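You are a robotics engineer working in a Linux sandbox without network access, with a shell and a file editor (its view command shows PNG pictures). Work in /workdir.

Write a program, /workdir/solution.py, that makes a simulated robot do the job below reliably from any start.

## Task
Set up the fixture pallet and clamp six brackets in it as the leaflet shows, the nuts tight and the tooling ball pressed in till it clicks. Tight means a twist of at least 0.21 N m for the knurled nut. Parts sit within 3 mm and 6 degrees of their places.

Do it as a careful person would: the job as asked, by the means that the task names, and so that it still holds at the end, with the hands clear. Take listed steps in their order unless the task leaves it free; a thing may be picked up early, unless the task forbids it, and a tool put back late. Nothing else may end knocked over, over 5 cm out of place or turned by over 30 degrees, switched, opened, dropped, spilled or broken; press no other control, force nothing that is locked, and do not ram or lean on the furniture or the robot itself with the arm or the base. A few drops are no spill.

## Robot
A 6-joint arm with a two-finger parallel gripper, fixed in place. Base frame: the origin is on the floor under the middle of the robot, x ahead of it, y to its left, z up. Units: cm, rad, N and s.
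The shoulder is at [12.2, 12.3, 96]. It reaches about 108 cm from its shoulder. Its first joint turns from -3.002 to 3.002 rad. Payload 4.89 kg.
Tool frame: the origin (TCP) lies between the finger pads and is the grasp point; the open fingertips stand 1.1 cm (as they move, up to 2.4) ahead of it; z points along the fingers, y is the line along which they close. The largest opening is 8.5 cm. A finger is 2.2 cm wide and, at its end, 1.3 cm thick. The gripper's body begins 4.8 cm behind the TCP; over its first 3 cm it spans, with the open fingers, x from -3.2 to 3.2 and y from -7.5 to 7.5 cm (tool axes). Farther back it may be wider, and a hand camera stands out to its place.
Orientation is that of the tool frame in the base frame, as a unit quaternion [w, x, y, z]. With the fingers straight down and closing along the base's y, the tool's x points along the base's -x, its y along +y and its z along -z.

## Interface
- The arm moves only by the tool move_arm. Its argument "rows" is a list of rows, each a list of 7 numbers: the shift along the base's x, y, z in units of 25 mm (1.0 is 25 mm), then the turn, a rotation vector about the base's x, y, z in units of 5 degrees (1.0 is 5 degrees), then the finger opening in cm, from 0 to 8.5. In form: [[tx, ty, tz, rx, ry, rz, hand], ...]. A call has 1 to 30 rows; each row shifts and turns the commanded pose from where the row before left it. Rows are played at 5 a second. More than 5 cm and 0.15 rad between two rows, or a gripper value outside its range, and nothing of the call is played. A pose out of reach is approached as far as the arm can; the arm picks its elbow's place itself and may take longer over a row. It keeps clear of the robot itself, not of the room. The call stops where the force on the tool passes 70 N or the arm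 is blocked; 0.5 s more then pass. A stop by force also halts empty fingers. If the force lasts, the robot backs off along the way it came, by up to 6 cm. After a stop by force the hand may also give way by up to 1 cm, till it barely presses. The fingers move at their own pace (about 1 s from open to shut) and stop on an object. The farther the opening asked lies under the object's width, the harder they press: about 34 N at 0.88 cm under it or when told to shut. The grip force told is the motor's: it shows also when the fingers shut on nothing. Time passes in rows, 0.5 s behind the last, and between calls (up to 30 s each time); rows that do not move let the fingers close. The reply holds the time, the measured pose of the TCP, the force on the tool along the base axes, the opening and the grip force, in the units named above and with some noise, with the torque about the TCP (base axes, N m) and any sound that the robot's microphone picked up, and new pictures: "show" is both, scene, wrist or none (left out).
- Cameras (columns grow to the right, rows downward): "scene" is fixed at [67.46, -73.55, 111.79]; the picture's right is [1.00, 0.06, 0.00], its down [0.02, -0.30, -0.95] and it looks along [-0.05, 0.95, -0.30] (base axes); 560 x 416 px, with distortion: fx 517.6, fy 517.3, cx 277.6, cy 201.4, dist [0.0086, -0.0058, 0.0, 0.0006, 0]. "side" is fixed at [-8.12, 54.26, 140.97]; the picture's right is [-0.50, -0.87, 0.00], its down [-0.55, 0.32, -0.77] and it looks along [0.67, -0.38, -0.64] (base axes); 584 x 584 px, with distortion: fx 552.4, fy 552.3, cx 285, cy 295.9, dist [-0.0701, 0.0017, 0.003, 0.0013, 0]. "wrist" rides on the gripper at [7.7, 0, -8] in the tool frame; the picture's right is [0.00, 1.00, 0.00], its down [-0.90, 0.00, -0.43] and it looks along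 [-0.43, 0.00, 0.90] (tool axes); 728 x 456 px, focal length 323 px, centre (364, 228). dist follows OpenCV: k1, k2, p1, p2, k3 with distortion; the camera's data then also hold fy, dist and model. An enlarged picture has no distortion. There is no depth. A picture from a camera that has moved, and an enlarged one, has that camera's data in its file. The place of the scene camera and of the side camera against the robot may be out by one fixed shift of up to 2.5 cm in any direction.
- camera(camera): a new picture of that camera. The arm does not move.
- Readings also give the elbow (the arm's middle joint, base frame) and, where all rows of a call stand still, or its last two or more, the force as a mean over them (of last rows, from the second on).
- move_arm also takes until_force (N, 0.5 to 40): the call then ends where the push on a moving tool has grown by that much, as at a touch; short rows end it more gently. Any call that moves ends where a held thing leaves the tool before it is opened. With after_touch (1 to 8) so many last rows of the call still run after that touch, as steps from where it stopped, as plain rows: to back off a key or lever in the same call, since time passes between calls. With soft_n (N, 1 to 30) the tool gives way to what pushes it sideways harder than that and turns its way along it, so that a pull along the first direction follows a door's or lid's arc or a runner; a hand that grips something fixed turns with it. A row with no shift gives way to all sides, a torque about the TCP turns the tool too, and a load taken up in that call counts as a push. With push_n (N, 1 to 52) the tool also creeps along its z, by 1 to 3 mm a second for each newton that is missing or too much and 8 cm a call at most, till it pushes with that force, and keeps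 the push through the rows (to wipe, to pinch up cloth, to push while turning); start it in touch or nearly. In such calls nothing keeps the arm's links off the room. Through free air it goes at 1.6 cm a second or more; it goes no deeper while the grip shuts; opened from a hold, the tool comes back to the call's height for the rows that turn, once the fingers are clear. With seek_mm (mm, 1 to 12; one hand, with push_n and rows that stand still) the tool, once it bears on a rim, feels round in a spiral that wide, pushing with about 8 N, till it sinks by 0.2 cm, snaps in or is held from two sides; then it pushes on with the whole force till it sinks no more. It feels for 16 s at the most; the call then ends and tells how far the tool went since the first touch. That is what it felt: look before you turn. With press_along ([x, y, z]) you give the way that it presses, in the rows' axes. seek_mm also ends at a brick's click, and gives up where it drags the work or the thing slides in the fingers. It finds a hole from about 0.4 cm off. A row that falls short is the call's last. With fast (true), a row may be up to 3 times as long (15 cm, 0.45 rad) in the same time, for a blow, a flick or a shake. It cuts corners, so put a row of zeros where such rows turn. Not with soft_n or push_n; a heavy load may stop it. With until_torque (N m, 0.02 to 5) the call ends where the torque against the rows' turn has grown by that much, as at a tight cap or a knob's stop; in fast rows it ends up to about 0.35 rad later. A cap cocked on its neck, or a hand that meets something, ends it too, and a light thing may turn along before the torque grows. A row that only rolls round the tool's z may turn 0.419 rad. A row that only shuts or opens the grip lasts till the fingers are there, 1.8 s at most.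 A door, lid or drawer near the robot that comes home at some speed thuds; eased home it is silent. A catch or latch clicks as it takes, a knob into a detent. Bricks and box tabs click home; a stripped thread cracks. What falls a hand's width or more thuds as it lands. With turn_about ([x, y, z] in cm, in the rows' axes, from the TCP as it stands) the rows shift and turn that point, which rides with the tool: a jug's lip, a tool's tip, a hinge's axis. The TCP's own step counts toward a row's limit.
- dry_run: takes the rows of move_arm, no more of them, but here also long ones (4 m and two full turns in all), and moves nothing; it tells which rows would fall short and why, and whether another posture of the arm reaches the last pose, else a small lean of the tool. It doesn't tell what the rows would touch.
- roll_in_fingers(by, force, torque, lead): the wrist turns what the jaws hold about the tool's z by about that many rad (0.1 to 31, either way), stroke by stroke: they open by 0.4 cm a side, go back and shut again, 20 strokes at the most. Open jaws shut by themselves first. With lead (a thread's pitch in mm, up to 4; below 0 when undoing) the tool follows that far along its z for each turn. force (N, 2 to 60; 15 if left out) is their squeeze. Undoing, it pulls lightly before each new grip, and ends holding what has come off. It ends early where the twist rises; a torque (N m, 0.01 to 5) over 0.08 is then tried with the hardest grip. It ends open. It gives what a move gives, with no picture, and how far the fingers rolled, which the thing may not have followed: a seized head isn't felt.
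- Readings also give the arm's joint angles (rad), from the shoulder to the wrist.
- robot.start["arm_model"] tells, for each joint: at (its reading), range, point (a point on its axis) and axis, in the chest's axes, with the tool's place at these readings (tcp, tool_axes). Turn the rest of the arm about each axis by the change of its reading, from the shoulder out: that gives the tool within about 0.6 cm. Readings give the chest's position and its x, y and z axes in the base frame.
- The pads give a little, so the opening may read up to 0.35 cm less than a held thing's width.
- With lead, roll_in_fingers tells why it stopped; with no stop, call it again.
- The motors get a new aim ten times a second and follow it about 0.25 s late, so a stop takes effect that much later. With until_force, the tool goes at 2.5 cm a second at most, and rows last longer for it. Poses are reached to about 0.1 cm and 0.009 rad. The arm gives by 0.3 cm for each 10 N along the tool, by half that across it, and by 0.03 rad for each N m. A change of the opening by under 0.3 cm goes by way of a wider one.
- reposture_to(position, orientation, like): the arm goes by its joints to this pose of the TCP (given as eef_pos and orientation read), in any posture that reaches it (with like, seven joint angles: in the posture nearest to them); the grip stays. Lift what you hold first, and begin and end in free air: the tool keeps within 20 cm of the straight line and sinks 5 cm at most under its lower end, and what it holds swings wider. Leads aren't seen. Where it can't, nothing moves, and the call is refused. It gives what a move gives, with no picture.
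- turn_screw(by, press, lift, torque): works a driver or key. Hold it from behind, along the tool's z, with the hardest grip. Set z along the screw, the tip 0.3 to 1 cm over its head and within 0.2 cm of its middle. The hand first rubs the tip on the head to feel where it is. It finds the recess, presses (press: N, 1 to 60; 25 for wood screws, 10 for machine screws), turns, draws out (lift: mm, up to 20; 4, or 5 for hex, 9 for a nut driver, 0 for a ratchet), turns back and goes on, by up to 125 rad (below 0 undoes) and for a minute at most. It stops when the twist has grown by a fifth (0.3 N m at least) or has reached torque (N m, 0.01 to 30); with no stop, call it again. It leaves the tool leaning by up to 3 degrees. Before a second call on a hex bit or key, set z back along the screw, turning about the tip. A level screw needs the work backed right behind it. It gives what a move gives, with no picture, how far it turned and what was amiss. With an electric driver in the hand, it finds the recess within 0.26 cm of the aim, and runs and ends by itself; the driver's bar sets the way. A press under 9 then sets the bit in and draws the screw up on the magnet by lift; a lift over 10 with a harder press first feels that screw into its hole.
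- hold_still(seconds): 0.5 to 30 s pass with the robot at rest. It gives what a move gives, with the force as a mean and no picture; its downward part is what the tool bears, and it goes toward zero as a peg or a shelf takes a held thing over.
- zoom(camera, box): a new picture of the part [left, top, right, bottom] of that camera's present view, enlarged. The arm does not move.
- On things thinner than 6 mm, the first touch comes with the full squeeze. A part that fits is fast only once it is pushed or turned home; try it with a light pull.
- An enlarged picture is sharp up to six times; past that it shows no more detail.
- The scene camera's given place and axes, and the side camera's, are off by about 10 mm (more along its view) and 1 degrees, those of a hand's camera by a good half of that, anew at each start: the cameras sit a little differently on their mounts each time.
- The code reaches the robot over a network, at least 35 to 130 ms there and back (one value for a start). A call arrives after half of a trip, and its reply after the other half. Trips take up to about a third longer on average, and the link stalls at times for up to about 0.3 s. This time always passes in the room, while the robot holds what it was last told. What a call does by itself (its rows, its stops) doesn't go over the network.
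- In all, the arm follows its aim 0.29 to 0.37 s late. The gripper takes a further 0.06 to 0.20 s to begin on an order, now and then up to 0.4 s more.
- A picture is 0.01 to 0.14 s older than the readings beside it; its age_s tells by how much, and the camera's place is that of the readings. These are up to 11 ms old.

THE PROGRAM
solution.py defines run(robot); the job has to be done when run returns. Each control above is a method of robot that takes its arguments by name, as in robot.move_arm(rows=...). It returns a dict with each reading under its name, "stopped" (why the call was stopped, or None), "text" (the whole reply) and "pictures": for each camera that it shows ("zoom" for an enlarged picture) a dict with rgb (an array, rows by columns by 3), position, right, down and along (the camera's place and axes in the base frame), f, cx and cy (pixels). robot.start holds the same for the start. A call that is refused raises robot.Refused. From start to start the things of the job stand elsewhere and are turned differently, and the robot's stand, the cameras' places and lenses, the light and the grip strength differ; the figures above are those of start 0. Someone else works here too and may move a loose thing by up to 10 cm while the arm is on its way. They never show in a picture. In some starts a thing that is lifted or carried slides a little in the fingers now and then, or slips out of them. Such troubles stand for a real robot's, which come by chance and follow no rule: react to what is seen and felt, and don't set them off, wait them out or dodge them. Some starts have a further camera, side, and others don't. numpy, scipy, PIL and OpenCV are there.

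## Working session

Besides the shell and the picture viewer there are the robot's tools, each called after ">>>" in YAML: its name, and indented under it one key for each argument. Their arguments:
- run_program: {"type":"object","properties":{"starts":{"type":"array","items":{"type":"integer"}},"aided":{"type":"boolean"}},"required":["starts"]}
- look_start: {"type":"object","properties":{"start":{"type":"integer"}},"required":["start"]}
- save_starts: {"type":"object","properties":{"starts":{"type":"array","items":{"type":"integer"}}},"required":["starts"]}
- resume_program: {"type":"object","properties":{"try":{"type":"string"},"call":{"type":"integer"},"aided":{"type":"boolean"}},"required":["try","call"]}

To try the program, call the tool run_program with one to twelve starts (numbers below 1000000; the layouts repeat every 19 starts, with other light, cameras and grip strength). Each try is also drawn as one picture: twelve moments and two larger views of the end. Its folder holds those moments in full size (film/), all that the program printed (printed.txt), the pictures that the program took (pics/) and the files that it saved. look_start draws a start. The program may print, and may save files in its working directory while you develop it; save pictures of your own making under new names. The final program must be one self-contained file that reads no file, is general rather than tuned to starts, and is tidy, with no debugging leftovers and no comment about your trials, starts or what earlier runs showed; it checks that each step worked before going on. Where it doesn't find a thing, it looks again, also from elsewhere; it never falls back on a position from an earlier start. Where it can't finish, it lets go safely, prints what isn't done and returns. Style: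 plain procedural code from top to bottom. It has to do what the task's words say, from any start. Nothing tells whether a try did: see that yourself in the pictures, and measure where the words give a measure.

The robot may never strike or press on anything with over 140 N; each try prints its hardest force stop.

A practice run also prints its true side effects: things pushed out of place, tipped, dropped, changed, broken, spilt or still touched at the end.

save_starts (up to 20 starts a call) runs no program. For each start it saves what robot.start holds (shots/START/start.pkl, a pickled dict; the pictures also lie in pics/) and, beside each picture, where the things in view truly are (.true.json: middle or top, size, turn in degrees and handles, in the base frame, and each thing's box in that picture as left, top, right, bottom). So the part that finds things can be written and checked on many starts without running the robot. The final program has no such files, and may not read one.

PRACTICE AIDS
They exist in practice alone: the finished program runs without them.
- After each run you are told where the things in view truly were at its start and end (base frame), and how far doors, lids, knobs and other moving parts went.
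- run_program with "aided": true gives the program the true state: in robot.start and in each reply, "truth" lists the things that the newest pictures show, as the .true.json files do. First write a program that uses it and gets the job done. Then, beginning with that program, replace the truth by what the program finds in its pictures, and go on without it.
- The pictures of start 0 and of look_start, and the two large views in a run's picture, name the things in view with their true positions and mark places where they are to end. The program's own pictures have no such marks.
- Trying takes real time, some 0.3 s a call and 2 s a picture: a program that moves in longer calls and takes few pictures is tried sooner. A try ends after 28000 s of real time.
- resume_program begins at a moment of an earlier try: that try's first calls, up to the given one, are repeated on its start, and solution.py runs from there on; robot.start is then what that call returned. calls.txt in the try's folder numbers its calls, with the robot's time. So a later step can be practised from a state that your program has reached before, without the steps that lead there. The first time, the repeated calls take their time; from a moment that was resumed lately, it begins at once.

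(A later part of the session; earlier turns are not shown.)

```bash
cd /workdir && cat src/f_survey.py
```

```text
# ---------------------------------------------------------------- the map of the bench

GRID, GRID_CORNER, GRID_SHAPE = 0.4, (-68, -22), (190, 320)


def bench_grid(cell, height):
    """Points at a height above the bench, in rows and columns along the pallet's axes."""
    y, x = GRID * np.indices(GRID_SHAPE)
    return apply(cell["pallet"], np.stack([x, y, np.full(GRID_SHAPE, height)], -1) + (*GRID_CORNER, PALLET[4]))


def grid_index(cell, points):
    """The columns and rows of the grid under some points."""
    return np.rint((apply(inverse(cell["pallet"]), points)[..., :2] - GRID_CORNER) / GRID).astype(np.int32)


def grid_values(cell, grid, points):
    """The values of a map, or of a stack of maps, under some points."""
    columns, rows = np.moveaxis(grid_index(cell, points), -1, 0)
    return grid[..., rows.clip(0, GRID_SHAPE[0] - 1), columns.clip(0, GRID_SHAPE[1] - 1)]


def colour_share(views, points, names):
    """For each point, the share of the pictures showing it that have one of these colours there."""
    votes = seen = 0.0
    for view in views:
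        clear = view["clear"]
        votes = votes + mask_at(view, clear & np.any([colours(view)[name] for name in names], 0), points)
        seen = seen + mask_at(view, clear, points)
    return (votes / np.maximum(seen, 1)).astype(np.float32)


def bench_area(cell, views):
    """The cells of the grid that lie on the green bench, whatever stands on them."""
    green = (colour_share(views, bench_grid(cell, 0), ["green"]) > 0.6).astype(np.uint8)
    green = cv2.morphologyEx(green, cv2.MORPH_OPEN, disc(5))
    area = np.zeros_like(green)
    if green.any():
        cv2.fillConvexPoly(area, cv2.convexHull(cv2.findNonZero(green)), 1)
    return area


def known_things(cell, but=None):
    """The kinds and poses of the pallet, the parts on it and the loose parts, save one."""
    loose = [(part["kind"], part["pose"]) for part in cell["loose"] if part is not but]
    return [("pallet", cell["pallet"])] + cell["placed"] + loose


def pieces_of(things):
    return [apply(pose, corners) for kind, pose in things for corners in MODELS[kind]["pieces"]]


def known_heights(cell, but=None):
    """How high the known things stand on each cell, without a part and without the stud that it may hang on."""
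    heights = np.zeros(GRID_SHAPE, np.float32)
    for corners in sorted(pieces_of(known_things(cell, but)), key=lambda corners: corners[:, 2].max()):
        top = corners[:, 2].max()
        if but is None or span(corners.mean(0), but["pose"][:3, 3]) > 0.6 or top < but["pose"][2, 3] + 0.3:
            cv2.fillConvexPoly(heights, cv2.convexHull(grid_index(cell, corners)), top - cell["bench"])
    return heights


def without(cell, heights, kind, pose):
    """A map of heights with a part taken out of it, and with what the part lies on cut down to below it."""
    floor, footprint = underside(kind, pose) - cell["bench"], np.zeros(GRID_SHAPE, np.uint8)
    for corners in pieces_of([(kind, pose)]):
        cv2.fillConvexPoly(footprint, cv2.convexHull(grid_index(cell, corners)), 1)
    footprint = cv2.dilate(footprint, disc(2 if floor < 0.6 else 12))
    return np.where(footprint, np.minimum(heights, np.float32(max(0.0, floor - 0.6))), heights)


def other_heights(cell, views):
    """How high anything else may stand on each cell: space is free where bare bench or a lower part shows through."""
    things, area = known_things(cell), cell["area"]
    filled = np.maximum.accumulate(area.any(1)[:, None] | (area > 0), 0)
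    heights, levels = np.zeros(GRID_SHAPE, np.float32), (0.2, 0.7, 1.3, 2, 3, 4, 5.5, 7, 9, 12, 16, 22)
    for level, above in zip(levels, levels[1:]):
        points = bench_grid(cell, level)
        lower = [corners for corners in pieces_of(things) if corners[:, 2].max() < cell["bench"] + level]
        for view in views:
            through = (colours(view)["bare"] | silhouette(view, lower, 4)) & view["clear"]
            filled[filled] = ~mask_at(view, through, points[filled])
        heights[filled] = above
    for kind, pose in things:
        heights = without(cell, heights, kind, pose)
    return cv2.morphologyEx(heights, cv2.MORPH_OPEN, np.ones((2, 2), np.uint8))


def blue_heights(cell, views):
    """The blue things, which look as bare as the bench: the tray's rim and the blue sample."""
    blue = (colour_share(views, bench_grid(cell, 1.2), ["blue"]) > 0.4) & (cv2.erode(cell["area"], disc(3)) > 0)
    blue, heights = cv2.erode(blue.astype(np.uint8), disc(1)), np.zeros(GRID_SHAPE, np.float32)
    for contour in cv2.findContours(blue, cv2.RETR_EXTERNAL, cv2.CHAIN_APPROX_SIMPLE)[0]:
        hull = cv2.convexHull(contour)
        if cv2.contourArea(hull) * GRID ** 2 > 100:
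            cv2.polylines(heights, [hull], True, 2.0, 2)
        elif cv2.contourArea(hull) * GRID ** 2 > 3:
            cv2.polylines(heights, [hull], True, 3.8, 5)
    return heights


# ---------------------------------------------------------------- finding the loose parts

COUNT = {"nest": 3, "nut": 3, "strap": 3, "bracket": 6, "washer": 3, "ball": 1}    # the easiest to see first
COLOUR = {"nest": "orange", "bracket": "light", "strap": "dark", "washer": "grey", "nut": "red", "ball": "shiny"}
SURE, LIKELY, POSSIBLE = 0.7, 0.55, 0.33    # likenesses in the pictures of the whole bench
PLAIN_TO_SEE = {"nest": 0.65, "bracket": 0.55, "strap": 0.6, "washer": 0.64, "nut": 0.52, "ball": 0.55}    # from close by
FLOORS = {"washer": (1.7, 0.8, 0.0)}    # above the bench: on a peg, on the pegs' plate, on the bench


def new_part(kind, pose, moves=0):
    """A loose part, with the grasps that failed on it and the number of times that it has been moved."""
    return {"kind": kind, "pose": pose, "tried": [], "moves": moves}


def forget(cell, part):
    cell["loose"] = [other for other in cell["loose"] if other is not part]


def still_needed(cell):
    return {kind: count - sum(kind == other for other, _ in cell["placed"]) for kind, count in COUNT.items()}


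def lacking(cell, kind):
    return sum(other == kind for other, _ in known_things(cell)) < COUNT[kind]


def body_points(model):
    """Points well inside a model's outline."""
    points = np.vstack([edge[0] for edge in model["edges"]])
    return model["middle"] + 0.7 * (points[::len(points) // 60 + 1] - model["middle"])


def best_views(views, model, pose, count):
    """The pictures that show a part whole and largest."""
    points = apply(pose, model["middle"] + 1.6 * (body_points(model) - model["middle"]))
    shown = [mask_at(view, view["clear"], points).mean() for view in views]
    order = sorted(range(len(views)), key=lambda k: -shown[k] ** 3 * pixels_per_cm(views[k], pose))
    return [views[k] for k in order[:count] if shown[k] > max(0.5, 0.85 * max(shown))]


def likeness(views, kind, pose, slack):
    """From 0 to 1: how well the pictures show this part at this pose, by its edges and its colour."""
    model = MODELS[kind]
    points = apply(pose, body_points(model))
    tinted = np.mean([colour_share([view], points, [COLOUR[kind]]).mean() for view in views])
    return np.mean([agreement(view, model, pose, slack) for view in views]) * min(1.0, tinted / 0.6)


def fit_near(views, kind, place):
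    """The upright part of a kind that suits the pictures best near a place: (likeness, pose)."""
    model = MODELS[kind]
    pose = flat_pose(*(place - model["middle"]))
    chosen = best_views(views, model, pose, 3 if kind in ROUND else 2)
    if not chosen:
        return 0.0, pose
    turns = np.radians(np.arange(0, 180, 6 if kind == "nest" else 9))
    score, pose = search(chosen, model, pose, *((1.6, [0], 0.12) if kind in ROUND else (3.0, turns, 0.3)))
    if score < 0.22:
        return 0.0, pose
    chosen = best_views(views, model, pose, 3) or chosen
    pose = refine(chosen, model, pose, (0.5, 0.5, 0.3, 1e-4 if kind in ROUND else 0.1), (0.5, 0.3, 0.2))
    return likeness(chosen, kind, pose, 0.12), pose


def find_parts(cell, views):
    """What looks like an upright part of a kind that is still needed: (likeness, kind, pose), the likeliest first."""
    foot = bench_grid(cell, 0)
    x, y = np.moveaxis(apply(inverse(cell["pallet"]), foot)[..., :2], -1, 0)
    room = (cell["area"] > 0) & ((np.abs(x) > PALLET[1]) | (y < PALLET[2]) | (y > PALLET[3]))
    things = room & (colour_share(views, foot, ["green", "blue"]) < 0.3)
    bulky = cv2.morphologyEx(things.astype(np.uint8), cv2.MORPH_OPEN, disc(int(4.5 / GRID)), borderValue=0)
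    room = cv2.erode(room.astype(np.uint8), disc(2))
    prior = room * (1 - cv2.dilate(bulky, disc(3))) * (1.3 - cv2.GaussianBlur(things.astype(np.float32), (0, 0), 2 / GRID))
    parts = []
    for kind, count in still_needed(cell).items():
        found, size = [], np.array(SIZE[kind][:2])
        for floor in FLOORS.get(kind, (0.0,)):
            points = bench_grid(cell, floor + MODELS[kind]["middle"][2])
            share = cv2.GaussianBlur(colour_share(views, points, [COLOUR[kind]]), (0, 0), 0.25 * size.min() / GRID)
            merit = (share > (0.7 if kind in ROUND else 0.55)) * share * (prior + room * (kind in ("nest", "nut")))
            while merit.max() > 0 and sum(score > SURE for score, _ in found) < count:
                place = points.reshape(-1, 3)[merit.argmax()]
                merit[np.hypot(*np.moveaxis(points - place, -1, 0)[:2]) < (1.5 if kind in ROUND else 2.6)] = 0
                score, pose = fit_near(views, kind, place)
                pose = raised(pose, max(0.0, cell["bench"] - pose[2, 3]))
                rivals = [item for item in found if span(pose[:3, 3], item[1][:3, 3]) < 0.8 * size.min()]
                if score > max([POSSIBLE] + [item[0] for item in rivals]):
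                    found = [item for item in found if all(item is not rival for rival in rivals)] + [(score, pose)]
                if score > LIKELY:
                    covered = (np.abs(apply(inverse(pose), foot)[..., :2]) < size / 2 + 0.5).all(-1)
                    merit[covered] = prior[covered] = 0
        parts += [(score, kind, pose) for score, pose in found]
    return sorted(parts, key=lambda item: -item[0])


def look_closely(cell, kind, pose):
    """Measure a loose part from just above it; gives its pose, or None if it is not there."""
    model, fits, level = MODELS[kind], [], abs(pose[2, 2]) > 0.99
    view = close_view(cell, middle_of(kind, pose), max(SIZE[kind]) / 2 + 1.4)
    turns = [0] if kind in ROUND and level else np.radians(np.arange(-12, 13, 3))
    for number, start in enumerate([pose, turned_over(kind, pose)] if kind in ("strap", "nut") and level else [pose]):
        fit = search([view], model, start, 1.2, turns, 0.08)[1]
        fit = refine([view], model, fit, (0.3, 0.3, 0.1, 0.05 if len(turns) > 1 else 1e-4), (0.3, 0.2, 0.1, 0.06))
        fits.append((likeness([view], kind, fit, 0.05) - 0.04 * number, fit))
    score, pose = best_of(fits)
    if score < PLAIN_TO_SEE[kind] - 0.12 * (not upright(pose)):
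        return None
    if underside(kind, pose) < cell["bench"] + 0.15:
        pose = raised(pose, cell["bench"] - underside(kind, pose))
        pose = refine([view], model, pose, (0.3, 0.3, 1e-4, 1e-4), (0.1, 0.06))
    if kind == "bracket":
        ends = [pose, pose @ flat_pose(0, 0, 0, np.pi)]
        pose = max(ends, key=lambda end: agreement(view, MODELS["bores"], end, 0.06))
    return pose


def survey(cell):
    """Look over the whole bench, each time from other places, and map it; gives the pictures."""
    views, (dx, dy, distance) = [], ((0, 0, 38), (7, 5, 33), (-6, -4, 33), (3, 9, 42))[cell["surveys"] % 4]
    for x, y, lean in ((-42, 5, -0.35), (-15, 5, -0.35), (10, 5, -0.35), (30, 5, -0.35),
                       (30, 27, 0.05), (8, 27, 0.05), (-16, 27, 0.05), (-42, 27, 0.05)):
        pose = viewpoint(cell, apply(cell["pallet"], (x + dx, y + dy, PALLET[4])), distance, lean + 0.02 * dy * (y > 10))
        if views:
            move(cell, [pose], 0, rest=2)
        else:
            travel(cell, pose, 0)
        views.append(wide_view(cell))
    cell["surveys"] += 1
    cell["area"] = bench_area(cell, views)
    cell["loose"] = [part for part in cell["loose"] if not upright(part["pose"]) or on_pallet(cell, part)]
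    tall = cv2.erode(other_heights(cell, views), disc(4)) > 9
    for score, kind, pose in find_parts(cell, views):
        if not lacking(cell, kind) or any(span(part["pose"][:3, 3], pose[:3, 3]) < 2 for part in cell["loose"]):
            continue
        if score < SURE:
            out_of_sight = grid_values(cell, tall, pose[:3, 3]) or travel(cell, viewpoint(cell, middle_of(kind, pose), 22, 0))
            pose = None if out_of_sight else look_closely(cell, kind, pose)
        if pose is not None:
            cell["loose"].append(new_part(kind, pose))
    cell["others"], cell["blue"] = other_heights(cell, views), blue_heights(cell, views)
    cell.setdefault("fixtures", cv2.dilate(cell["others"], disc(3)) > 0)
    return views


def on_pallet(cell, part):
    local = apply(inverse(cell["pallet"]) @ part["pose"], POINTS[part["kind"]])
    return bool(((np.abs(local[:, 0]) < PALLET[1]) & (local[:, 1] > PALLET[2]) & (local[:, 1] < PALLET[3])).any())


# ---------------------------------------------------------------- finding a part that has fallen or been moved

def look_round(cell, kind, place, distance, radius):
    """Pictures of a place from three sides, in which only edges of the kind's colour and of unknown things count."""
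    views, by_leaflet = [], apply(inverse(cell["pallet"]), place)[1] > 14
    for turn, lean in ((0.0, -0.1 if by_leaflet else -CAMERA_PITCH), (-1.0, 0.15), (1.0, 0.15)):
        travel(cell, viewpoint(cell, place, distance, lean, turn), OPEN)
        view = close_view(cell, place, radius)
        focus = cv2.dilate(colours(view)[COLOUR[kind]].astype(np.uint8), disc(3)) * view["clear"]
        for other, pose in known_things(cell):
            for pixel in seen_edges(view, MODELS[other], pose)[1]:
                cv2.circle(focus, pixel.round().astype(int).tolist(), int(0.16 * pixels_per_cm(view, pose)) + 1, 0, -1)
        views.append(dict(view, focus=focus.astype(np.float32)))
    return views


def fit_any_way_up(views, kind, places, radius):
    """The part of a kind, lying any way up within radius of one of some places, that suits the pictures best."""
    model, step, guesses, fits = MODELS[kind], 0.06 * max(SIZE[kind]), [], []
    for tilt in np.radians(np.arange(0, 181, 15)):
        count = 1 if kind in ROUND else max(1, round(12 * np.sin(tilt)))
        for spin in np.arange(count) * np.pi / count:
            lying = make_pose(turn=(0, tilt, 0)) @ flat_pose(0, 0, 0, spin) @ flat_pose(*-model["middle"])
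            guesses += [search(views[:1], model, flat_pose(*place) @ lying, radius, np.arange(24) * np.pi / 12, step)
                        for place in places]
    for _, pose in sorted(guesses, key=lambda item: -item[0])[:25]:
        shifts = np.arange(-4, 4, step / 2)[:, None] * unit(middle_of(kind, pose) - views[0]["pose"][:3, 3])
        scores = sum(slide_scores(view, model, pose, shifts, step) for view in views[1:])
        pose = refine(views, model, flat_pose(*shifts[scores.argmax()]) @ pose, (0.6, 0.6, 0.6, 0.2, 0.2, 0.2),
                      step * np.array([2, 1.5, 1, 0.7, 0.5, 0.3]))
        fits.append((likeness(views, kind, pose, 0.07), pose))
    return best_of(fits)


def hunt(cell, kind, place):
    """Look round a place for a part, first from afar and then from close by, and note it; True if one is there."""
    place = np.array([place[0], place[1], cell["bench"] + 2])
    score, pose = fit_any_way_up(look_round(cell, kind, place, 31, 14), kind, [place, place + 4 * UP], 12)
    if score > 0.2:
        place = middle_of(kind, pose)
        score, pose = fit_any_way_up(look_round(cell, kind, place, 24, max(SIZE[kind]) / 2 + 2.5), kind, [place], 2)
    if score < 0.45:
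        return False
    if kind == "washer" and pose[2, 2] < 0:
        pose = turned_over(kind, pose)
    if pose[2, 2] > 0.998:
        pose = resting_pose(kind, pose, -UP, pose[2, 3])
    pose = raised(pose, max(0.0, cell["bench"] - underside(kind, pose)))
    cell["loose"] = [part for part in cell["loose"] if span(part["pose"][:3, 3], pose[:3, 3]) > 1.5] + [new_part(kind, pose)]
    return True


def search_bench(cell, kind):
    """Survey the bench again; while parts of a kind are lacking, look closer at whatever is new or has their colour."""
    points = bench_grid(cell, 1.2)
    share = colour_share(survey(cell), points, [COLOUR[kind]]) * (cell["others"] > 0) * cell["area"]
    merit = cv2.GaussianBlur((share * (1.2 - cell["fixtures"])).astype(np.float32), (0, 0), 0.8 / GRID)
    for _ in range(2):
        if lacking(cell, kind):
            place = points.reshape(-1, 3)[merit.argmax()]
            merit[np.linalg.norm(points - place, axis=2) < 9] = 0
            hunt(cell, kind, place)
```

```bash
cd /workdir && cat src/g_pick.py
```

```text
# ---------------------------------------------------------------- choosing a grasp

# A grip: the hand's possible headings in the part's frame, the part's width between the fingers, the grip's middle,
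# how far the fingertips go past that middle, how low on the part they may go, and whether it can be fitted so.
ALONG_X, ALONG_Y, ANY = np.array([0, np.pi]), np.array([-0.5, 0.5]) * np.pi, np.arange(24) * np.pi / 12
BOSS_FLATS = (np.arange(8) + 0.5) * np.pi / 4
GRIPS = {"nest": [(BOSS_FLATS, 1.7, (0, 0, 2.4), 1.05, 1.32, True), (ANY, 1.75, (0, 0, 2.4), 1.05, 1.32, False),
                  (ALONG_X, 7.76, (0, 0, 0.7), 0.6, 0.12, False)],
         "bracket": [(ALONG_X, 5.8, (0, 0, 3.44), 1.7, 0.9, True), (ALONG_X, 5.8, (0, 0, 3.44), 0.85, 0.9, True),
                     (ALONG_Y, 0.8, (0, 0, 2.3), 1.0, 0.9, False), (ALONG_X, 6.58, (0, 0, 0.55), 0.6, 0.12, False)],
         "strap": [(ALONG_X, 2.78, (0, 0, 0.6), 0.48, 0.12, True), (ALONG_Y, 7.6, (0, 0, 0.55), 0.6, 0.12, False),
                   (ALONG_X, 2.78, (1.6, 0, 0.6), 0.48, 0.12, False), (ALONG_X, 2.78, (-1.6, 0, 0.6), 0.48, 0.12, False)],
         "washer": [(ANY, 2.37, (0, 0, 0.3), 0.75, -0.45, True)],
         "nut": [(ANY, 2.95, (0, 0, 1.2), 1.03, 0.15, True)],
         "ball": [(ANY, 1.57, (0, 0, 1.9), 0.46, 1.42, True)]}
# Besides its underside, the sides on which a part can lie halfway through being turned over.
SIDES = {"nest": [(1, 0, 0), (-1, 0, 0)], "bracket": [(0.985, 0, 0.173), (-0.985, 0, 0.173)],
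         "strap": [(0, 1, 0), (0, -1, 0)], "washer": [], "nut": [(1, 0, 0), (-1, 0, 0)], "ball": [(1, 0, 0), (-1, 0, 0)]}
LEANS = np.radians([0, 10, 20, 30, 38, 45, -10, -20, -30, -40, -50, -57])
FINGER_HALF = 1.1
STAND_OFF = 5.5


def obstacle_maps(cell, part=None):
    """Height maps of what stands round a part, with several margins, and the cost of reaching into each."""
    known, others = known_heights(cell, part), cell["others"]
    if part:
        others = without(cell, others, part["kind"], part["pose"])
    maps = [known, cv2.dilate(known, disc(1)), cv2.dilate(known, disc(3)),
            cv2.erode(others, disc(3)), others, cv2.dilate(others, disc(2)), cell["blue"], cv2.dilate(cell["blue"], disc(1))]
    return np.array(maps), np.array([6, 2, 0.3, 3, 1.5, 0.3, 3, 1])


def clash(cell, maps, tool, gaps):
    """The cost of having the hand at a pose, with its fingers at each of some gaps."""
    points = np.vstack([apply(tool, hand_points(gap)) for gap in gaps] + [forearm_points(cell, tool)])
    above = points[:, 2] - cell["bench"]
    depths = (grid_values(cell, maps[0], points) - above).max(1).clip(0)
    return 100.0 * (above.min() < 0.03) + maps[1] @ np.log2(1 + 2 * depths)


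def placings(cell, kind, target, held):
    """The ways round that the part may sit at its target and the arm can put it there, the easiest first."""
    poses = [target @ flat_pose(0, 0, 0, turn) for turn in ((0,) if kind == "bracket" else (0, np.pi))]
    poses = [pose for pose in poses if reachable(cell, raised(pose, 9) @ inverse(held), 0.5)]
    return sorted(poses, key=lambda pose: abs(posture(cell, pose @ inverse(held))[1]))


def resting_side(kind, held):
    """The side, underside first, on which a held part can be stood down without the hand touching; or None."""
    body = hand_points(OPEN)[hand_points(OPEN)[:, 2] < -3]
    for side in np.array([-UP] + SIDES[kind]):
        down = held[:3, :3] @ side
        if down[2] > 0.5 and abs(down[1]) < 0.3 and (body @ down).max() < (apply(held, POINTS[kind]) @ down).max() - 0.1:
            return side
    return None


def finger_place(past, floors, asides):
    """How well the fingers cover a grip's middle, how far they go past it and how far they shift along their width.

    They keep above some floors, each given by its depth under that middle and by the fingers' lean on it.
    """
    places = []
    for aside in asides:
        depth = min([past] + [(height - FINGER_HALF * abs(np.sin(lean)) - aside * np.sin(lean)) / np.cos(lean)
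                              for height, lean in floors if np.cos(lean) > 0.1])
        places.append((min(depth, FINGER_HALF - abs(aside)) - 0.01 * abs(aside), depth, aside))
    return max(places)


def grasp_options(cell, part):
    """Every way to take a part as it lies, with a first cost that leaves its surroundings aside."""
    kind, pose, options = part["kind"], part["pose"], []
    if kind in ROUND:
        bearing = bearing_of(cell, pose[:3, 3])
        front = (0.02 * np.cos(bearing), 0.02 * np.sin(bearing), 1) @ pose[:3, :3]
        pose = pose @ flat_pose(0, 0, 0, np.arctan2(front[1], front[0]))
    on_peg = kind == "washer" and 1.4 < pose[2, 3] - cell["bench"] < 2.0
    floor = underside(kind, pose) + (-0.48 if on_peg else 0.12)
    for number, (headings, width, middle, past, lowest, fit) in enumerate(GRIPS[kind]):
        for heading in headings:
            frame = pose @ flat_pose(*middle, heading)
            plumb, cant = np.arctan2(-frame[2, 0], frame[2, 2]), abs(frame[2, 1])
            if cant > 0.6:
                continue
            for swing in np.unique(np.r_[0, plumb + LEANS].round(3)):
                lean = wrap(swing - plumb)
                floors = [(frame[2, 3] - floor - cant * width / 2, lean), (middle[2] - lowest, swing)]
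                cover, depth, aside = finger_place(past, floors, (0,) if swing == 0 else (0, -0.35, 0.35, -0.7, 0.7))
                if abs(lean) > 1.01 or cover < 0.02 or (lowest > 0.5 and abs(wrap(swing)) > 1.6):
                    continue
                tool = frame @ tool_pose((0, 0, 0), 0, swing) @ flat_pose(aside, 0, depth - finger_reach(width))
                held = inverse(tool) @ (pose @ flat_pose(0, 0, 0, heading) if kind in ROUND else pose)
                options.append({"cost": 0.3 * number + abs(lean) + cant + 3 * max(0.0, 0.17 - cover), "kind": kind,
                                "tool": tool, "held": held, "width": width, "fit": fit and swing == 0})
    return options


def plan_grasp(cell, part, target, maps):
    """The cheapest grasp of a part, or None; a grasp that is not fit for placing serves to move or turn it first."""
    best, detour = {"cost": 50.0}, 1 + part["moves"]
    options = grasp_options(cell, part)
    for grasp in sorted(options, key=lambda grasp: grasp["cost"] + 2 * detour * (not grasp["fit"])):
        tool, cost = grasp["tool"], grasp["cost"]
        if cost + 2 * detour * (not grasp["fit"]) > best["cost"]:
            break
        if not (reachable(cell, tool, 0.6) and reachable(cell, raised(tool, 3), 0.3)):
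            continue
        fit = grasp["fit"] and bool(placings(cell, part["kind"], target, grasp["held"]))
        if not fit:
            side = resting_side(part["kind"], grasp["held"])
            cost += 100 if side is None else detour * (2 if side[2] == -1 else 5)
        cost += 0.04 * abs(posture(cell, tool)[1])
        cost += 0.08 * np.linalg.norm(difference(tool, cell["tool"])[3:]) * (span(tool[:3, 3], cell["tool"][:3, 3]) < 6)
        cost += 4.0 * sum((np.abs(difference(tool, other)) < (0.6, 0.6, 0.4, 0.3, 0.3, 0.3)).all() for other in part["tried"])
        for room, extra in ((1.5, 0.0), (0.7, 0.35)):
            if cost + extra < best["cost"]:
                opening = min(OPEN, grasp["width"] + room)
                total = cost + extra + clash(cell, maps, tool, (opening, grasp["width"]))
                if total < best["cost"]:
                    best = dict(grasp, cost=total, fit=fit, opening=opening, part=part)
    return best if "tool" in best else None


def easiest_part(cell, kind, target):
    """The loose part of a kind to take next: one that is in the way on the pallet, else the easiest; or None."""
    choices = [(-np.inf, None)]
    for part in cell["loose"]:
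        grasp = part["kind"] == kind and plan_grasp(cell, part, target, obstacle_maps(cell, part))
        if grasp:
            choices.append((30 * on_pallet(cell, part) + 2 * part["moves"] - grasp["cost"], part))
    return best_of(choices)[1]


# ---------------------------------------------------------------- picking a part up and standing it down

def backed_off(cell, tool):
    """The pose from which a grasp is approached."""
    for distance in (STAND_OFF, 4.0):
        pose = tool @ flat_pose(0, 0, -distance)
        if reachable(cell, pose, 0.3):
            break
    return pose


def let_go(cell, opening):
    cell["grasp"] = None
    move(cell, [], opening, rest=3)
    move(cell, [backed_off(cell, cell["aim"])], stride=1.5, rest=1)


def holding(cell):
    return cell["gap"] > 0.3 and cell["reply"]["grip_force"] > 8


def holding_well(cell):
    return holding(cell) and -0.4 < cell["gap"] - cell["grasp"]["width"] < 0.3


def close_on(cell, grasp):
    """Go down round a part and shut the fingers; True if they hold it as planned, else they let go again."""
    tool = grasp["tool"]
    move(cell, [tool @ flat_pose(0, 0, -4.5)], grasp["opening"], rest=1)
    for _ in range(2):
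        if not move(cell, [tool @ flat_pose(0, 0, -0.6)], stride=0.5, until_force=6):
            move(cell, [tool], stride=0.2, rest=1, until_force=6)
        if np.linalg.norm(difference(tool, cell["tool"])[:3]) < 0.4:
            settle(cell, tool)
            move(cell, [], 0, rest=2)
            cell["grasp"] = dict(grasp, held=inverse(cell["tool"]) @ tool @ grasp["held"])
            if holding_well(cell):
                return True
            break
    let_go(cell, grasp["opening"])
    return False


def pick(cell, part, target):
    """Look at a part from above, take it and lift it; True if it came up in the fingers."""
    kind, hover = part["kind"], np.eye(4)
    for _ in range(4):
        grasp = plan_grasp(cell, part, target, obstacle_maps(cell, part))
        if grasp is None:
            return False
        if (np.abs(difference(grasp["tool"], hover)) < (1.5, 1.5, 1.5, 0.3, 0.3, 0.3)).all():
            break
        hover = grasp["tool"]
        if travel(cell, backed_off(cell, hover), grasp["opening"]):
            part["tried"].append(hover)
            return False
        seen = look_closely(cell, kind, part["pose"])
        if seen is None:
            forget(cell, part)
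            hunt(cell, kind, part["pose"][:3, 3])
            return False
        part["pose"] = seen
    else:
        return False
    if not close_on(cell, grasp):
        part["tried"].append(grasp["tool"])
        return False
    forget(cell, part)
    cell["others"] = without(cell, cell["others"], kind, part["pose"])
    if move(cell, [raised(cell["aim"], 3)], stride=0.5, until_force=25) and holding(cell):
        move(cell, [grasp["tool"]], stride=0.5, until_force=6)
        let_go(cell, grasp["opening"])
        part["tried"].append(grasp["tool"])
        cell["loose"].append(part)
        return False
    return holding(cell)


def measure_held(cell):
    """Measure how the part lies in the fingers, in which it may have slid or swung; False if it is not held well."""
    if not holding_well(cell):
        return False
    grasp = cell["grasp"]
    kind, fits, down = grasp["kind"], [(0.4, None)], -cell["tool"][2, :3]
    view = close_view(cell, middle_of(kind, cell["tool"] @ grasp["held"]) - 0.4 * UP, max(SIZE[kind]) / 2 + 1.0)
    for pitch, twist in [(0, 0), (-0.15, 0), (0.15, 0)] + [(0, -0.1), (0, 0.1)] * (kind == "nest"):
        for slide in (0, 0.3, 0.6, 0.9, 1.2, -0.3, -0.6):
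            start = shifted(grasp["held"], np.r_[slide * down, 0, pitch, twist])
            held = shifted(start, fit_edges(MODELS[kind], lambda v: [(view, view["tool"] @ shifted(start, v))],
                                            (0.3, 0.2, 0.3, 0.02, 0.08, 0.03), (0.35, 0.25, 0.15, 0.08, 0.05)))
            fits.append((agreement(view, MODELS[kind], view["tool"] @ held, 0.04), held))
            if fits[-1][0] > 0.7:
                break
        if best_of(fits)[0] > 0.6:
            break
    if best_of(fits)[1] is not None:
        grasp["held"] = inverse(cell["tool"]) @ view["tool"] @ best_of(fits)[1]
    return True


def choose_spot(cell, target):
    """A pose on free bench for the held part, from which it can be taken well; else the pose that it came from."""
    grasp, maps = cell["grasp"], obstacle_maps(cell)
    kind, side = grasp["kind"], resting_side(grasp["kind"], grasp["held"])
    rest = resting_pose(kind, cell["tool"] @ grasp["held"], -UP if side is None else side, 0)
    rest = flat_pose(*-middle_of(kind, rest)[:2], 0) @ rest
    free = (maps[0][[0, 4, 6]].max(0) == 0) * cv2.erode(cell["area"], disc(3))
    room = GRID * cv2.distanceTransform(free, cv2.DIST_L2, 5)
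    spots = np.array([spot for spot in bench_grid(cell, 0)[::4, ::4][room[::4, ::4] > 1]
                      if reachable(cell, tool_pose(spot + 8 * UP, bearing_of(cell, spot)), 3)]).reshape(-1, 3)
    options = []
    for turn in np.arange(-6, 6) * np.pi / 6:
        turned = flat_pose(0, 0, 0, turn) @ rest
        spare = grid_values(cell, room, spots[:, None] + apply(turned, POINTS[kind])).min(1, initial=4.0)
        options += [(3 / clear + 0.015 * span(spot, cell["tool"][:3, 3]) + 0.05 * abs(turn), flat_pose(*spot) @ turned)
                    for spot, clear in zip(spots, spare) if clear > 0.5]
    best, plans = (40.0, grasp["tool"] @ grasp["held"]), 0
    for cost, place in sorted(options, key=lambda item: item[0]):
        tool = place @ inverse(grasp["held"])
        if cost > best[0] or plans > 50:
            break
        if reachable(cell, tool) and reachable(cell, backed_off(cell, tool)):
            cost += clash(cell, maps, raised(tool, 0.6), (grasp["opening"],))
            if cost < best[0]:
                later, plans = plan_grasp(cell, new_part(kind, place), target, maps), plans + 1
                best = min(best, (cost + (later["cost"] if later else 50), place), key=lambda item: item[0])
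    return best[1]


def set_down(cell, target):
    """Stand the held part down where it is easy to take again, and note it there."""
    grasp, place = cell["grasp"], choose_spot(cell, target)
    travel(cell, raised(place, 2.5) @ inverse(grasp["held"]))
    if not holding(cell):
        return
    measure_held(cell)
    if not move(cell, [raised(place, 1) @ inverse(grasp["held"])], stride=0.5, until_force=6):
        move(cell, [raised(place, -0.3) @ inverse(grasp["held"])], stride=0.15, until_force=4)
    let_go(cell, grasp["opening"])
    cell["loose"].append(new_part(grasp["kind"], place, grasp["part"]["moves"] + 1))
```

```bash
cd /workdir && cat src/h_place.py dev_log.py dev_drop.py dev_fast.py ev.sh lg.sh
```

```text
# ---------------------------------------------------------------- fitting a part

# Heights in the pallet's frame: of a seated part's underside, of the first thing that it meets on its way down,
# and of what the fingertips would meet.
SEAT = {"nest": 0.0, "bracket": 0.8, "strap": 3.8, "washer": 5.0, "nut": 5.6, "ball": 0.3}
ENTRY = {"nest": STUD_TOP, "bracket": 1.2, "strap": STUD_TOP, "washer": STUD_TOP, "nut": STUD_TOP, "ball": BUSH[2]}
TIP_FLOOR = {"nest": 0.0, "bracket": 1.2, "strap": 3.0, "washer": 5.0, "nut": 5.0, "ball": BUSH[2]}
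NUT_PITCH_MM, NUT_TWIST = 1.25, 0.33


def targets(cell):
    """Every part and its place, in the leaflet's order."""
    places = [("nest", x, 0, 0) for x in STUDS]
    places += [("bracket", x + side, 0, 0) for x in STUDS for side in (-2.4, 2.4)]
    places += [("strap", x, 0, 0) for x in STUDS]
    places += [(kind, x, 0, np.pi / 2) for kind in ("washer", "nut") for x in STUDS]
    places += [("ball", *BUSH[:2], np.pi / 2)]
    return [(kind, cell["pallet"] @ flat_pose(x, y, SEAT[kind], yaw)) for kind, x, y, yaw in places]


def height_left(cell, place):
    """How far the held part is above its seat."""
    return (cell["tool"] @ cell["grasp"]["held"])[2, 3] - place[2, 3]


def lower(cell, place, height, force):
    """Lower the held part towards a height above its seat, until it presses with the force."""
    goal = raised(place, height) @ inverse(cell["grasp"]["held"])
    return move(cell, [raised(cell["aim"], goal[2, 3] - cell["aim"][2, 3])], stride=0.3, until_force=force)


def line_up(cell, pose):
    """Bring the held part to a pose, as exactly as the arm can."""
    goal = pose @ inverse(cell["grasp"]["held"])
    move(cell, [goal], stride=0.8, rest=1, until_force=10)
    settle(cell, goal)


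def insert(cell, place):
    """Put the held part in its place; False if it will not go there or has left the fingers."""
    grasp = cell["grasp"]
    kind, entry = grasp["kind"], ENTRY[grasp["kind"]] - SEAT[grasp["kind"]]
    if travel(cell, raised(place, entry + 2.2) @ inverse(grasp["held"])):
        return False
    for attempt in range(5):
        if not measure_held(cell):
            return False
        aside = flat_pose(0.09 * np.cos(2.2 * attempt), 0.09 * np.sin(2.2 * attempt), 0) if attempt > 1 else np.eye(4)
        line_up(cell, raised(place @ aside, entry + 0.4))
        tips = (cell["tool"][2, 3] - finger_reach(grasp["width"])) - height_left(cell, place) - cell["pallet"][2, 3]
        stop_at = max(-0.3, TIP_FLOOR[kind] + 0.05 - tips)
        enough = {"nut": entry + 0.1, "ball": entry - 0.5}.get(kind, max(stop_at, 0) + 0.15)
        if kind == "nest" and (not lower(cell, place, entry - 1.0, 8) or height_left(cell, place) < entry - 0.5):
            lower(cell, place, 1.1, 25)
            if not measure_held(cell):
                return False
            if abs(difference(cell["tool"] @ grasp["held"], place)[5]) > 0.012:
                line_up(cell, raised(place, 1.1))
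        lower(cell, place, stop_at, 8)
        if (height_left(cell, place) > enough and not measure_held(cell)) or height_left(cell, place) > entry + 0.6:
            return False
        if enough < height_left(cell, place) < entry - 0.5:
            lower(cell, place, stop_at, 18)
        if height_left(cell, place) < enough + 0.35 * (kind == "nest"):
            return holding(cell)
        move(cell, [raised(cell["aim"], max(0.5, entry + 1.0 - height_left(cell, place)))], stride=0.8, rest=1)
    return False


def tighten(cell):
    """Run the held nut down in the fingers until it takes the twist; True if it did."""
    for _ in range(5):
        reply = note(cell, cell["robot"].roll_in_fingers(by=31, force=15, torque=NUT_TWIST, lead=NUT_PITCH_MM))
        cell["aim"] = cell["tool"]
        if reply["stopped"]:
            return "rose to the torque" in reply["stopped"]
    return False


def press_home(cell):
    """Press the held ball into the bush until it clicks; True if that was heard."""
    for force in (15, 22, 30, 38):
        if "snap" not in cell["heard"]:
            move(cell, [raised(cell["aim"], -1.5)], stride=0.1, until_force=force)
    return "snap" in cell["heard"]


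def measure_seat(cell, kind, target):
    """The pose of the part that is at a target under the hand; None if none is to be seen there."""
    model, fits = MODELS[kind], [(0.45, None)]
    view = close_view(cell, middle_of(kind, target), max(SIZE[kind]) / 2 + 0.8)
    add_screens(view, pieces_of([(other, pose) for other, pose in cell["placed"] if span(pose[:3, 3], target[:3, 3]) < 8]))
    play = 0.15 if kind == "bracket" else 0.05
    for height in (0, 0.4, 0.8):
        pose = raised(target, height)
        if kind not in ROUND and (height or kind == "strap"):
            pose = search([view], model, pose, 0.2, np.radians(np.arange(-90, 90, 2)), 0.08)[1]
        pose = refine([view], model, pose, (play, play, 0.2, 1e-4 if kind in ROUND else 0.02), (0.3, 0.2, 0.1, 0.06))
        fits.append((likeness([view], kind, pose, 0.05), pose))
        if fits[-1][0] > 0.8:
            break
    return best_of(fits)[1]


def seated(pose, target):
    return (np.abs(difference(pose, target)) < (0.2, 0.2, 0.2, 1, 1, 0.06)).all()


def note_seat(cell, kind, target):
    """Count the part at a target under the hand as placed if it sits well, else as loose; look round if it is gone."""
    pose = measure_seat(cell, kind, target)
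    if pose is None:
        hunt(cell, kind, target[:3, 3])
    elif seated(pose, target):
        cell["placed"].append((kind, target))
    else:
        cell["loose"].append(new_part(kind, pose))


def fasten(cell, place, target):
    """Tighten the held nut or press the held ball home; take hold of it again if it is not both fast and down."""
    grasp = cell["grasp"]
    kind = grasp["kind"]
    for tries_left in (2, 1, 0):
        fast = tighten(cell) if kind == "nut" else press_home(cell)
        felt = raised(target, height_left(cell, place))
        let_go(cell, grasp["width"] + 1.2)
        seen = measure_seat(cell, kind, target)
        if fast and seated(felt if seen is None else seen, target):
            cell["placed"].append((kind, target))
            return
        if seen is None or not tries_left:
            break
        if not close_on(cell, dict(grasp, tool=raised(place, seen[2, 3] - place[2, 3]) @ inverse(grasp["held"]))):
            break
    hunt(cell, kind, target[:3, 3])


def check_placed(cell, near=None):
    """Look again at the uppermost parts that lie loose on the pallet, or at those of them near a point."""
    for kind, target in list(cell["placed"]):
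        covered = any(span(pose[:3, 3], target[:3, 3]) < 3 and pose[2, 3] > target[2, 3] + 0.3 for _, pose in cell["placed"])
        if not (covered or kind in ("nut", "ball") or (near is not None and span(near, target[:3, 3]) > 14)):
            travel(cell, viewpoint(cell, middle_of(kind, target), 20, 0), OPEN)
            cell["placed"] = [item for item in cell["placed"] if item[1] is not target]
            note_seat(cell, kind, target)


def fit_part(cell, part, target):
    """Take a part and fit it at the target, or stand it where it can be taken better; if it falls, look for it."""
    kind, mishap = part["kind"], None
    if pick(cell, part, target):
        grasp, cell["heard"] = cell["grasp"], ""
        places = placings(cell, kind, target, grasp["held"]) if grasp["fit"] else []
        if not (places and insert(cell, places[0])):
            mishap = target[:3, 3] if places else None
            if holding(cell):
                set_down(cell, target)
        elif kind in ("nut", "ball"):
            fasten(cell, places[0], target)
        else:
            let_go(cell, grasp["width"] + 1.2)
            note_seat(cell, kind, target)
    if cell["grasp"]:
        mishap, cell["grasp"] = cell["tool"][:3, 3], None
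    if mishap is not None:
        check_placed(cell, mishap)
        hunt(cell, kind, mishap)


# ---------------------------------------------------------------- the job

def assemble(cell):
    """Fill the first empty place, again and again, until all are filled or nothing comes of it any more."""
    places, most, setbacks, stage = targets(cell), 0, 0, "nest"
    survey(cell)
    while setbacks < 16:
        empty = [(kind, target) for kind, target in places if all(target is not pose for _, pose in cell["placed"])]
        if not empty:
            return
        kind, target = empty[0]
        if kind != stage:
            stage = kind
            check_placed(cell)
            continue
        part = easiest_part(cell, kind, target)
        if part:
            fit_part(cell, part, target)
        else:
            search_bench(cell, kind)
        setbacks = 0 if len(cell["placed"]) > most else setbacks + (1 if part else 3)
        most = max(most, len(cell["placed"]))


def run(robot):
    cell = open_cell(robot)
    try:
        for _ in range(3):
            pallet = find_pallet(cell)
            if pallet is not None and calibrate(cell, pallet):
                assemble(cell)
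                move(cell, [raised(cell["aim"], 10)], rest=1)
                break
    except robot.Refused as refusal:
        print("The robot refused a call:", refusal)
        cell["aim"] = cell["tool"]
        if cell["grasp"]:
            move(cell, [raised(cell["aim"], -15)], stride=0.5, until_force=5)
            let_go(cell, cell["grasp"]["opening"])
    left = [f"{count} x {kind}" for kind, count in still_needed(cell).items() if count]
    print("Not done: " + ", ".join(left) + " not fitted." if left else "All parts are fitted, tight and checked.")

# ======== development logging (not part of the final program)
import pickle,builtins,time as _time,traceback
LOG=open('log.txt','w'); np.set_printoptions(precision=2,suppress=True,linewidth=170)
G={'n':0,'pic':0,'t':0,'view':None,'surveys':0,'t0':_time.time(),'truth':None,'quiet':0}
def log(*a): builtins.print('%4d'%G['n'],*a,file=LOG,flush=True)
def deg(d): return None if d is None else np.r_[d[:3],np.degrees(d[3:])]
class Count:
    def __init__(s,r): s.r=r; s.start=r.start; s.Refused=r.Refused
    def __getattr__(s,k):
        def f(**kw):
            G['n']+=1; r=getattr(s.r,k)(**kw)
            if r.get('truth'): G['truth']=r['truth']
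            st=r.get('stopped'); h=[l for l in r['text'].split('\n') if l.startswith('heard')]
            if k=='roll_in_fingers': log('     ROLL',[l for l in r['text'].split('\n') if l.split(':')[0] in('eef_pos','fingers rolled','strokes','stopped','heard','wrist_force')])
            elif (st and 'changed by as much' not in st) or h: log('     !!',k,st and st[:70],h,r.get('eef_pos'),r.get('finger_gap'),r.get('wrist_force'))
            return r
        return f
def slim(v): return {k:v[k] for k in ('f','pose','centre','tool','gains')}|{'png':cv2.imencode('.png',v['rgb'])[1],'gap':v.get('gap')}|({'focus':v['focus']>0} if 'focus' in v else {})
def bare(cell): return {k:v for k,v in cell.items() if k not in('robot','reply','lens')}
def overlay(view,model,pose):
    im=np.ascontiguousarray(view['rgb'][...,::-1]).copy()
    if pose is not None:
        for p in seen_edges(view,model,pose)[1]: cv2.circle(im,tuple((p*16).astype(int)),14,(255,0,255),-1,cv2.LINE_AA,4)
    return im
def shot(model,pose,name):
    cv2.imwrite('d%04d_%s.jpg'%(G['n'],name),overlay(G['view'],model,pose))
    pickle.dump((slim(G['view']),pose),open('d%04d_%s.pkl'%(G['n'],name),'wb'))
def wrapped(name):
    def deco(f):
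        old=globals()[name]; globals()[name]=lambda *a,**k: f(old,*a,**k)
    return deco
def inP(cell,pose):
    q=inverse(cell['pallet'])@pose; t=np.degrees(np.arccos(np.clip(q[2,2],-1,1)))
    return '[%.1f %.1f %.1f y%.0f%s]'%(*q[:3,3],np.degrees(yaw_of(q)),' t%.0f'%t if t>1 else '')
@wrapped('make_view')
def _(old,cell,*a,**k): v=old(cell,*a,**k); v['gap']=cell['gap']; G['view']=v; G['cell']=cell; return v
@wrapped('calibrate')
def _(old,cell,p): r=old(cell,p); log('calibrate',r,r and cell['pallet'][:3,3],r and np.degrees(yaw_of(cell['pallet']))); return r
@wrapped('find_parts')
def _(old,cell,views):
    G['surveys']+=1; pickle.dump(dict(cell=bare(cell),views=[slim(v) for v in views]),open('survey%d.pkl'%G['surveys'],'wb'))
    t=_time.time(); r=old(cell,views); log('SURVEY %.0fs'%(_time.time()-t))
    for k in COUNT: log('   ',k,' '.join('%.2f@%s'%(s,inP(cell,p)) for s,kk,p in r if kk==k))
    return r
@wrapped('survey')
def _(old,cell):
    r=old(cell); log('   lacking',[k for k in COUNT if lacking(cell,k)], 'NOTE' if any(lacking(cell,k) for k in COUNT) else ''); return r
@wrapped('fit_any_way_up')
def _(old,views,kind,places,radius):
    t=_time.time(); r=old(views,kind,places,radius); cell=G['cell']
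    pickle.dump(dict(cell=bare(cell),views=[slim(v) for v in views],kind=kind,places=places,radius=radius,result=r),open('h%04d_%s.pkl'%(G['n'],kind),'wb'))
    cv2.imwrite('h%04d_%s.jpg'%(G['n'],kind),np.hstack([overlay(v,MODELS[kind],r[1]) for v in views]))
    log('   HUNT',kind,'r',radius,'%.2f'%r[0],inP(cell,r[1]),'%.0fs'%(_time.time()-t)); return r
@wrapped('close_on')
def _(old,cell,g):
    if g['cost']>.5: log('   grasp cost %.2f fit %d w %.1f open %.1f lean %.0f posture %s'%(g['cost'],g['fit'],g['width'],g['opening'],np.degrees(np.arcsin(-g['tool'][2,0])),np.array(posture(cell,g['tool']))))
    G['in_close']=g; r=old(cell,g); G['in_close']=None
    if not r: log('   NOTE close_on failed')
    return r
@wrapped('move')
def _(old,cell,*a,**k):
    gap=cell['gap']; f=cell['reply']['grip_force']; r=old(cell,*a,**k); g=G.get('in_close')
    if g and r: log('     NOTE descent stop',deg(difference(cell['tool'],g['tool'])),cell['reply']['wrist_force'],cell['reply']['wrist_torque'],'gap',cell['gap'])
    if g and a[1:]==(0,) and not -.4<cell['gap']-g['width']<.3: log('     NOTE closed to',cell['gap'])
    if f>8 and gap>.5 and cell['opening']==0 and abs(cell['gap']-gap)>.3: log('     gap change',gap,cell['gap'],'at',inP(cell,cell['tool']))
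    return r
@wrapped('look_closely')
def _(old,cell,kind,pose):
    r=old(cell,kind,pose); shot(MODELS[kind],pose if r is None else r,kind+'_look')
    log('   look',kind,'NOT THERE %s %.2f'%(inP(cell,pose),G['best']) if r is None else '%s %.2f moved %s'%(inP(cell,r),likeness([G['view']],kind,r,.05),deg(difference(r,pose))[[0,1,2,5]]), [round(agreement(G['view'],MODELS['bores'],r@flat_pose(0,0,0,t),.06),2) for t in (0,np.pi)] if kind=='bracket' and r is not None else '', 'NOTE flipped' if r is not None and r[2,2]*pose[2,2]<-.9 else ''); return r
@wrapped('best_of')
def _(old,a): r=old(a); G['best']=r[0]; return r
@wrapped('measure_held')
def _(old,cell):
    grasp=cell['grasp']; kind=grasp['kind']; h=grasp['held']; r=old(cell)
    if r:
        p=cell['tool']@grasp['held']; d=deg(difference(grasp['held'],h)); shot(MODELS[kind],p,kind+'_held'); a=agreement(G['view'],MODELS[kind],p,.04)
        log('   held %.2f'%a,d,'SLID' if np.abs(d[:3]).max()>.25 or np.abs(d[3:]).max()>5 else '','NOTE poor' if a<.5 else '')
    else: log('   held GONE gap',cell['gap'])
    return r
@wrapped('lower')
def _(old,cell,target,height,force):
    grasp=cell['grasp']; a=deg(difference(cell['tool']@grasp['held'],target)); r=old(cell,target,height,force); log('   lower',force,bool(r),'from',a[:2],'to',deg(difference(cell['tool']@grasp['held'],target)),cell['reply']['wrist_force']); return r
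@wrapped('measure_seat')
def _(old,cell,kind,target):
    r=old(cell,kind,target); p=target if r is None else r; shot(MODELS[kind],p,kind+'_seat'); log('   seat',kind,None if r is None else deg(difference(r,target)),'%.2f'%likeness([G['view']],kind,p,.05),'' if r is not None and (seated(r,target) or kind=='nut') else 'NOTE'); return r
@wrapped('choose_spot')
def _(old,cell,target):
    t=_time.time(); r=old(cell,target); log('   set_down at',inP(cell,r),'%.0fs'%(_time.time()-t)); return r
for _n in ('pick','insert','tighten','press_home'):
    @wrapped(_n)
    def _(old,cell,*a,_n=_n):
        r=old(cell,*a)
        if not r: log('  ',_n,'-> False gap',cell['gap'])
        return r
@wrapped('fit_part')
def _(old,cell,part,target):
    log('==',part['kind'],inP(cell,part['pose']),'to',inP(cell,target),'sim %.0f real %.0f'%(cell['reply']['time_s'],_time.time()-G['t0'])); return old(cell,part,target)
@wrapped('run')
def _(old,robot):
    try: old(Count(robot))
    except Exception: log(traceback.format_exc()); raise
    log('END real %.0f'%(_time.time()-G['t0']),{k:v for k,v in still_needed(G['cell']).items() if v})
# deliberately drop parts, tilted, on their way to the pallet
import os
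_rng=np.random.default_rng(int.from_bytes(os.urandom(4),'little')); G['drops']={}
@wrapped('insert')
def _(old,cell,place):
    kind=cell['grasp']['kind']; d=G['drops']
    if d.get(kind,0)<1 and _rng.random()<{'nest':.5,'bracket':.35,'ball':.7}.get(kind,.5):
        d[kind]=d.get(kind,0)+1
        a=cell['tool'][:3,3]; p=a+(place[:3,3]-a)*_rng.uniform(.1,.9); q=apply(inverse(cell['pallet']),p); q[1]=max(q[1],-2); p=apply(cell['pallet'],q)
        for _ in range(20):
            pose=make_pose((p[0],p[1],cell['bench']+_rng.uniform(13,16)),unit(_rng.normal(size=3))*(1,1,0)*_rng.uniform(0,.2 if kind=='nest' else .9))@tool_pose((0,0,0),bearing_of(cell,p)+_rng.uniform(-1,1))
            if reachable(cell,pose,2): break
        else: return old(cell,place)
        travel(cell,pose)
        log('   NOTE SABOTAGE drop at',inP(cell,cell['tool']))
        move(cell,[],cell['grasp']['width']+2,rest=3)
        return False
    return old(cell,place)
def fasten(cell,place,target,_old=fasten):
    if cell['grasp']['kind']=='ball': return _old(cell,place,target)
    let_go(cell,4.2); cell['placed'].append(('nut',target))
#!/bin/bash
# events of a run: ev.sh 017
for d in runs/$1_start*; do echo "#### $d $(tail -1 $d/log.txt)"; awk '/== /{part=$3} /SLID|GONE|NOT THERE|!!|FAILED|None|False gap|gap change|Error|set_down|NOTE/{ if($0 !~ /heard: snap/) print substr($0,1,'${2:-130}') " <" part ">"}' $d/log.txt; done
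#!/bin/bash
# lg.sh run start from to
awk -v a=$3 -v b=$4 '$1+0>=a && $1+0<=b' runs/$1_start$2/log.txt | grep -v '^ *[0-9]*     [a-z]* 0\.' | sed 's/  */ /g' | cut -c1-${5:-170}
```

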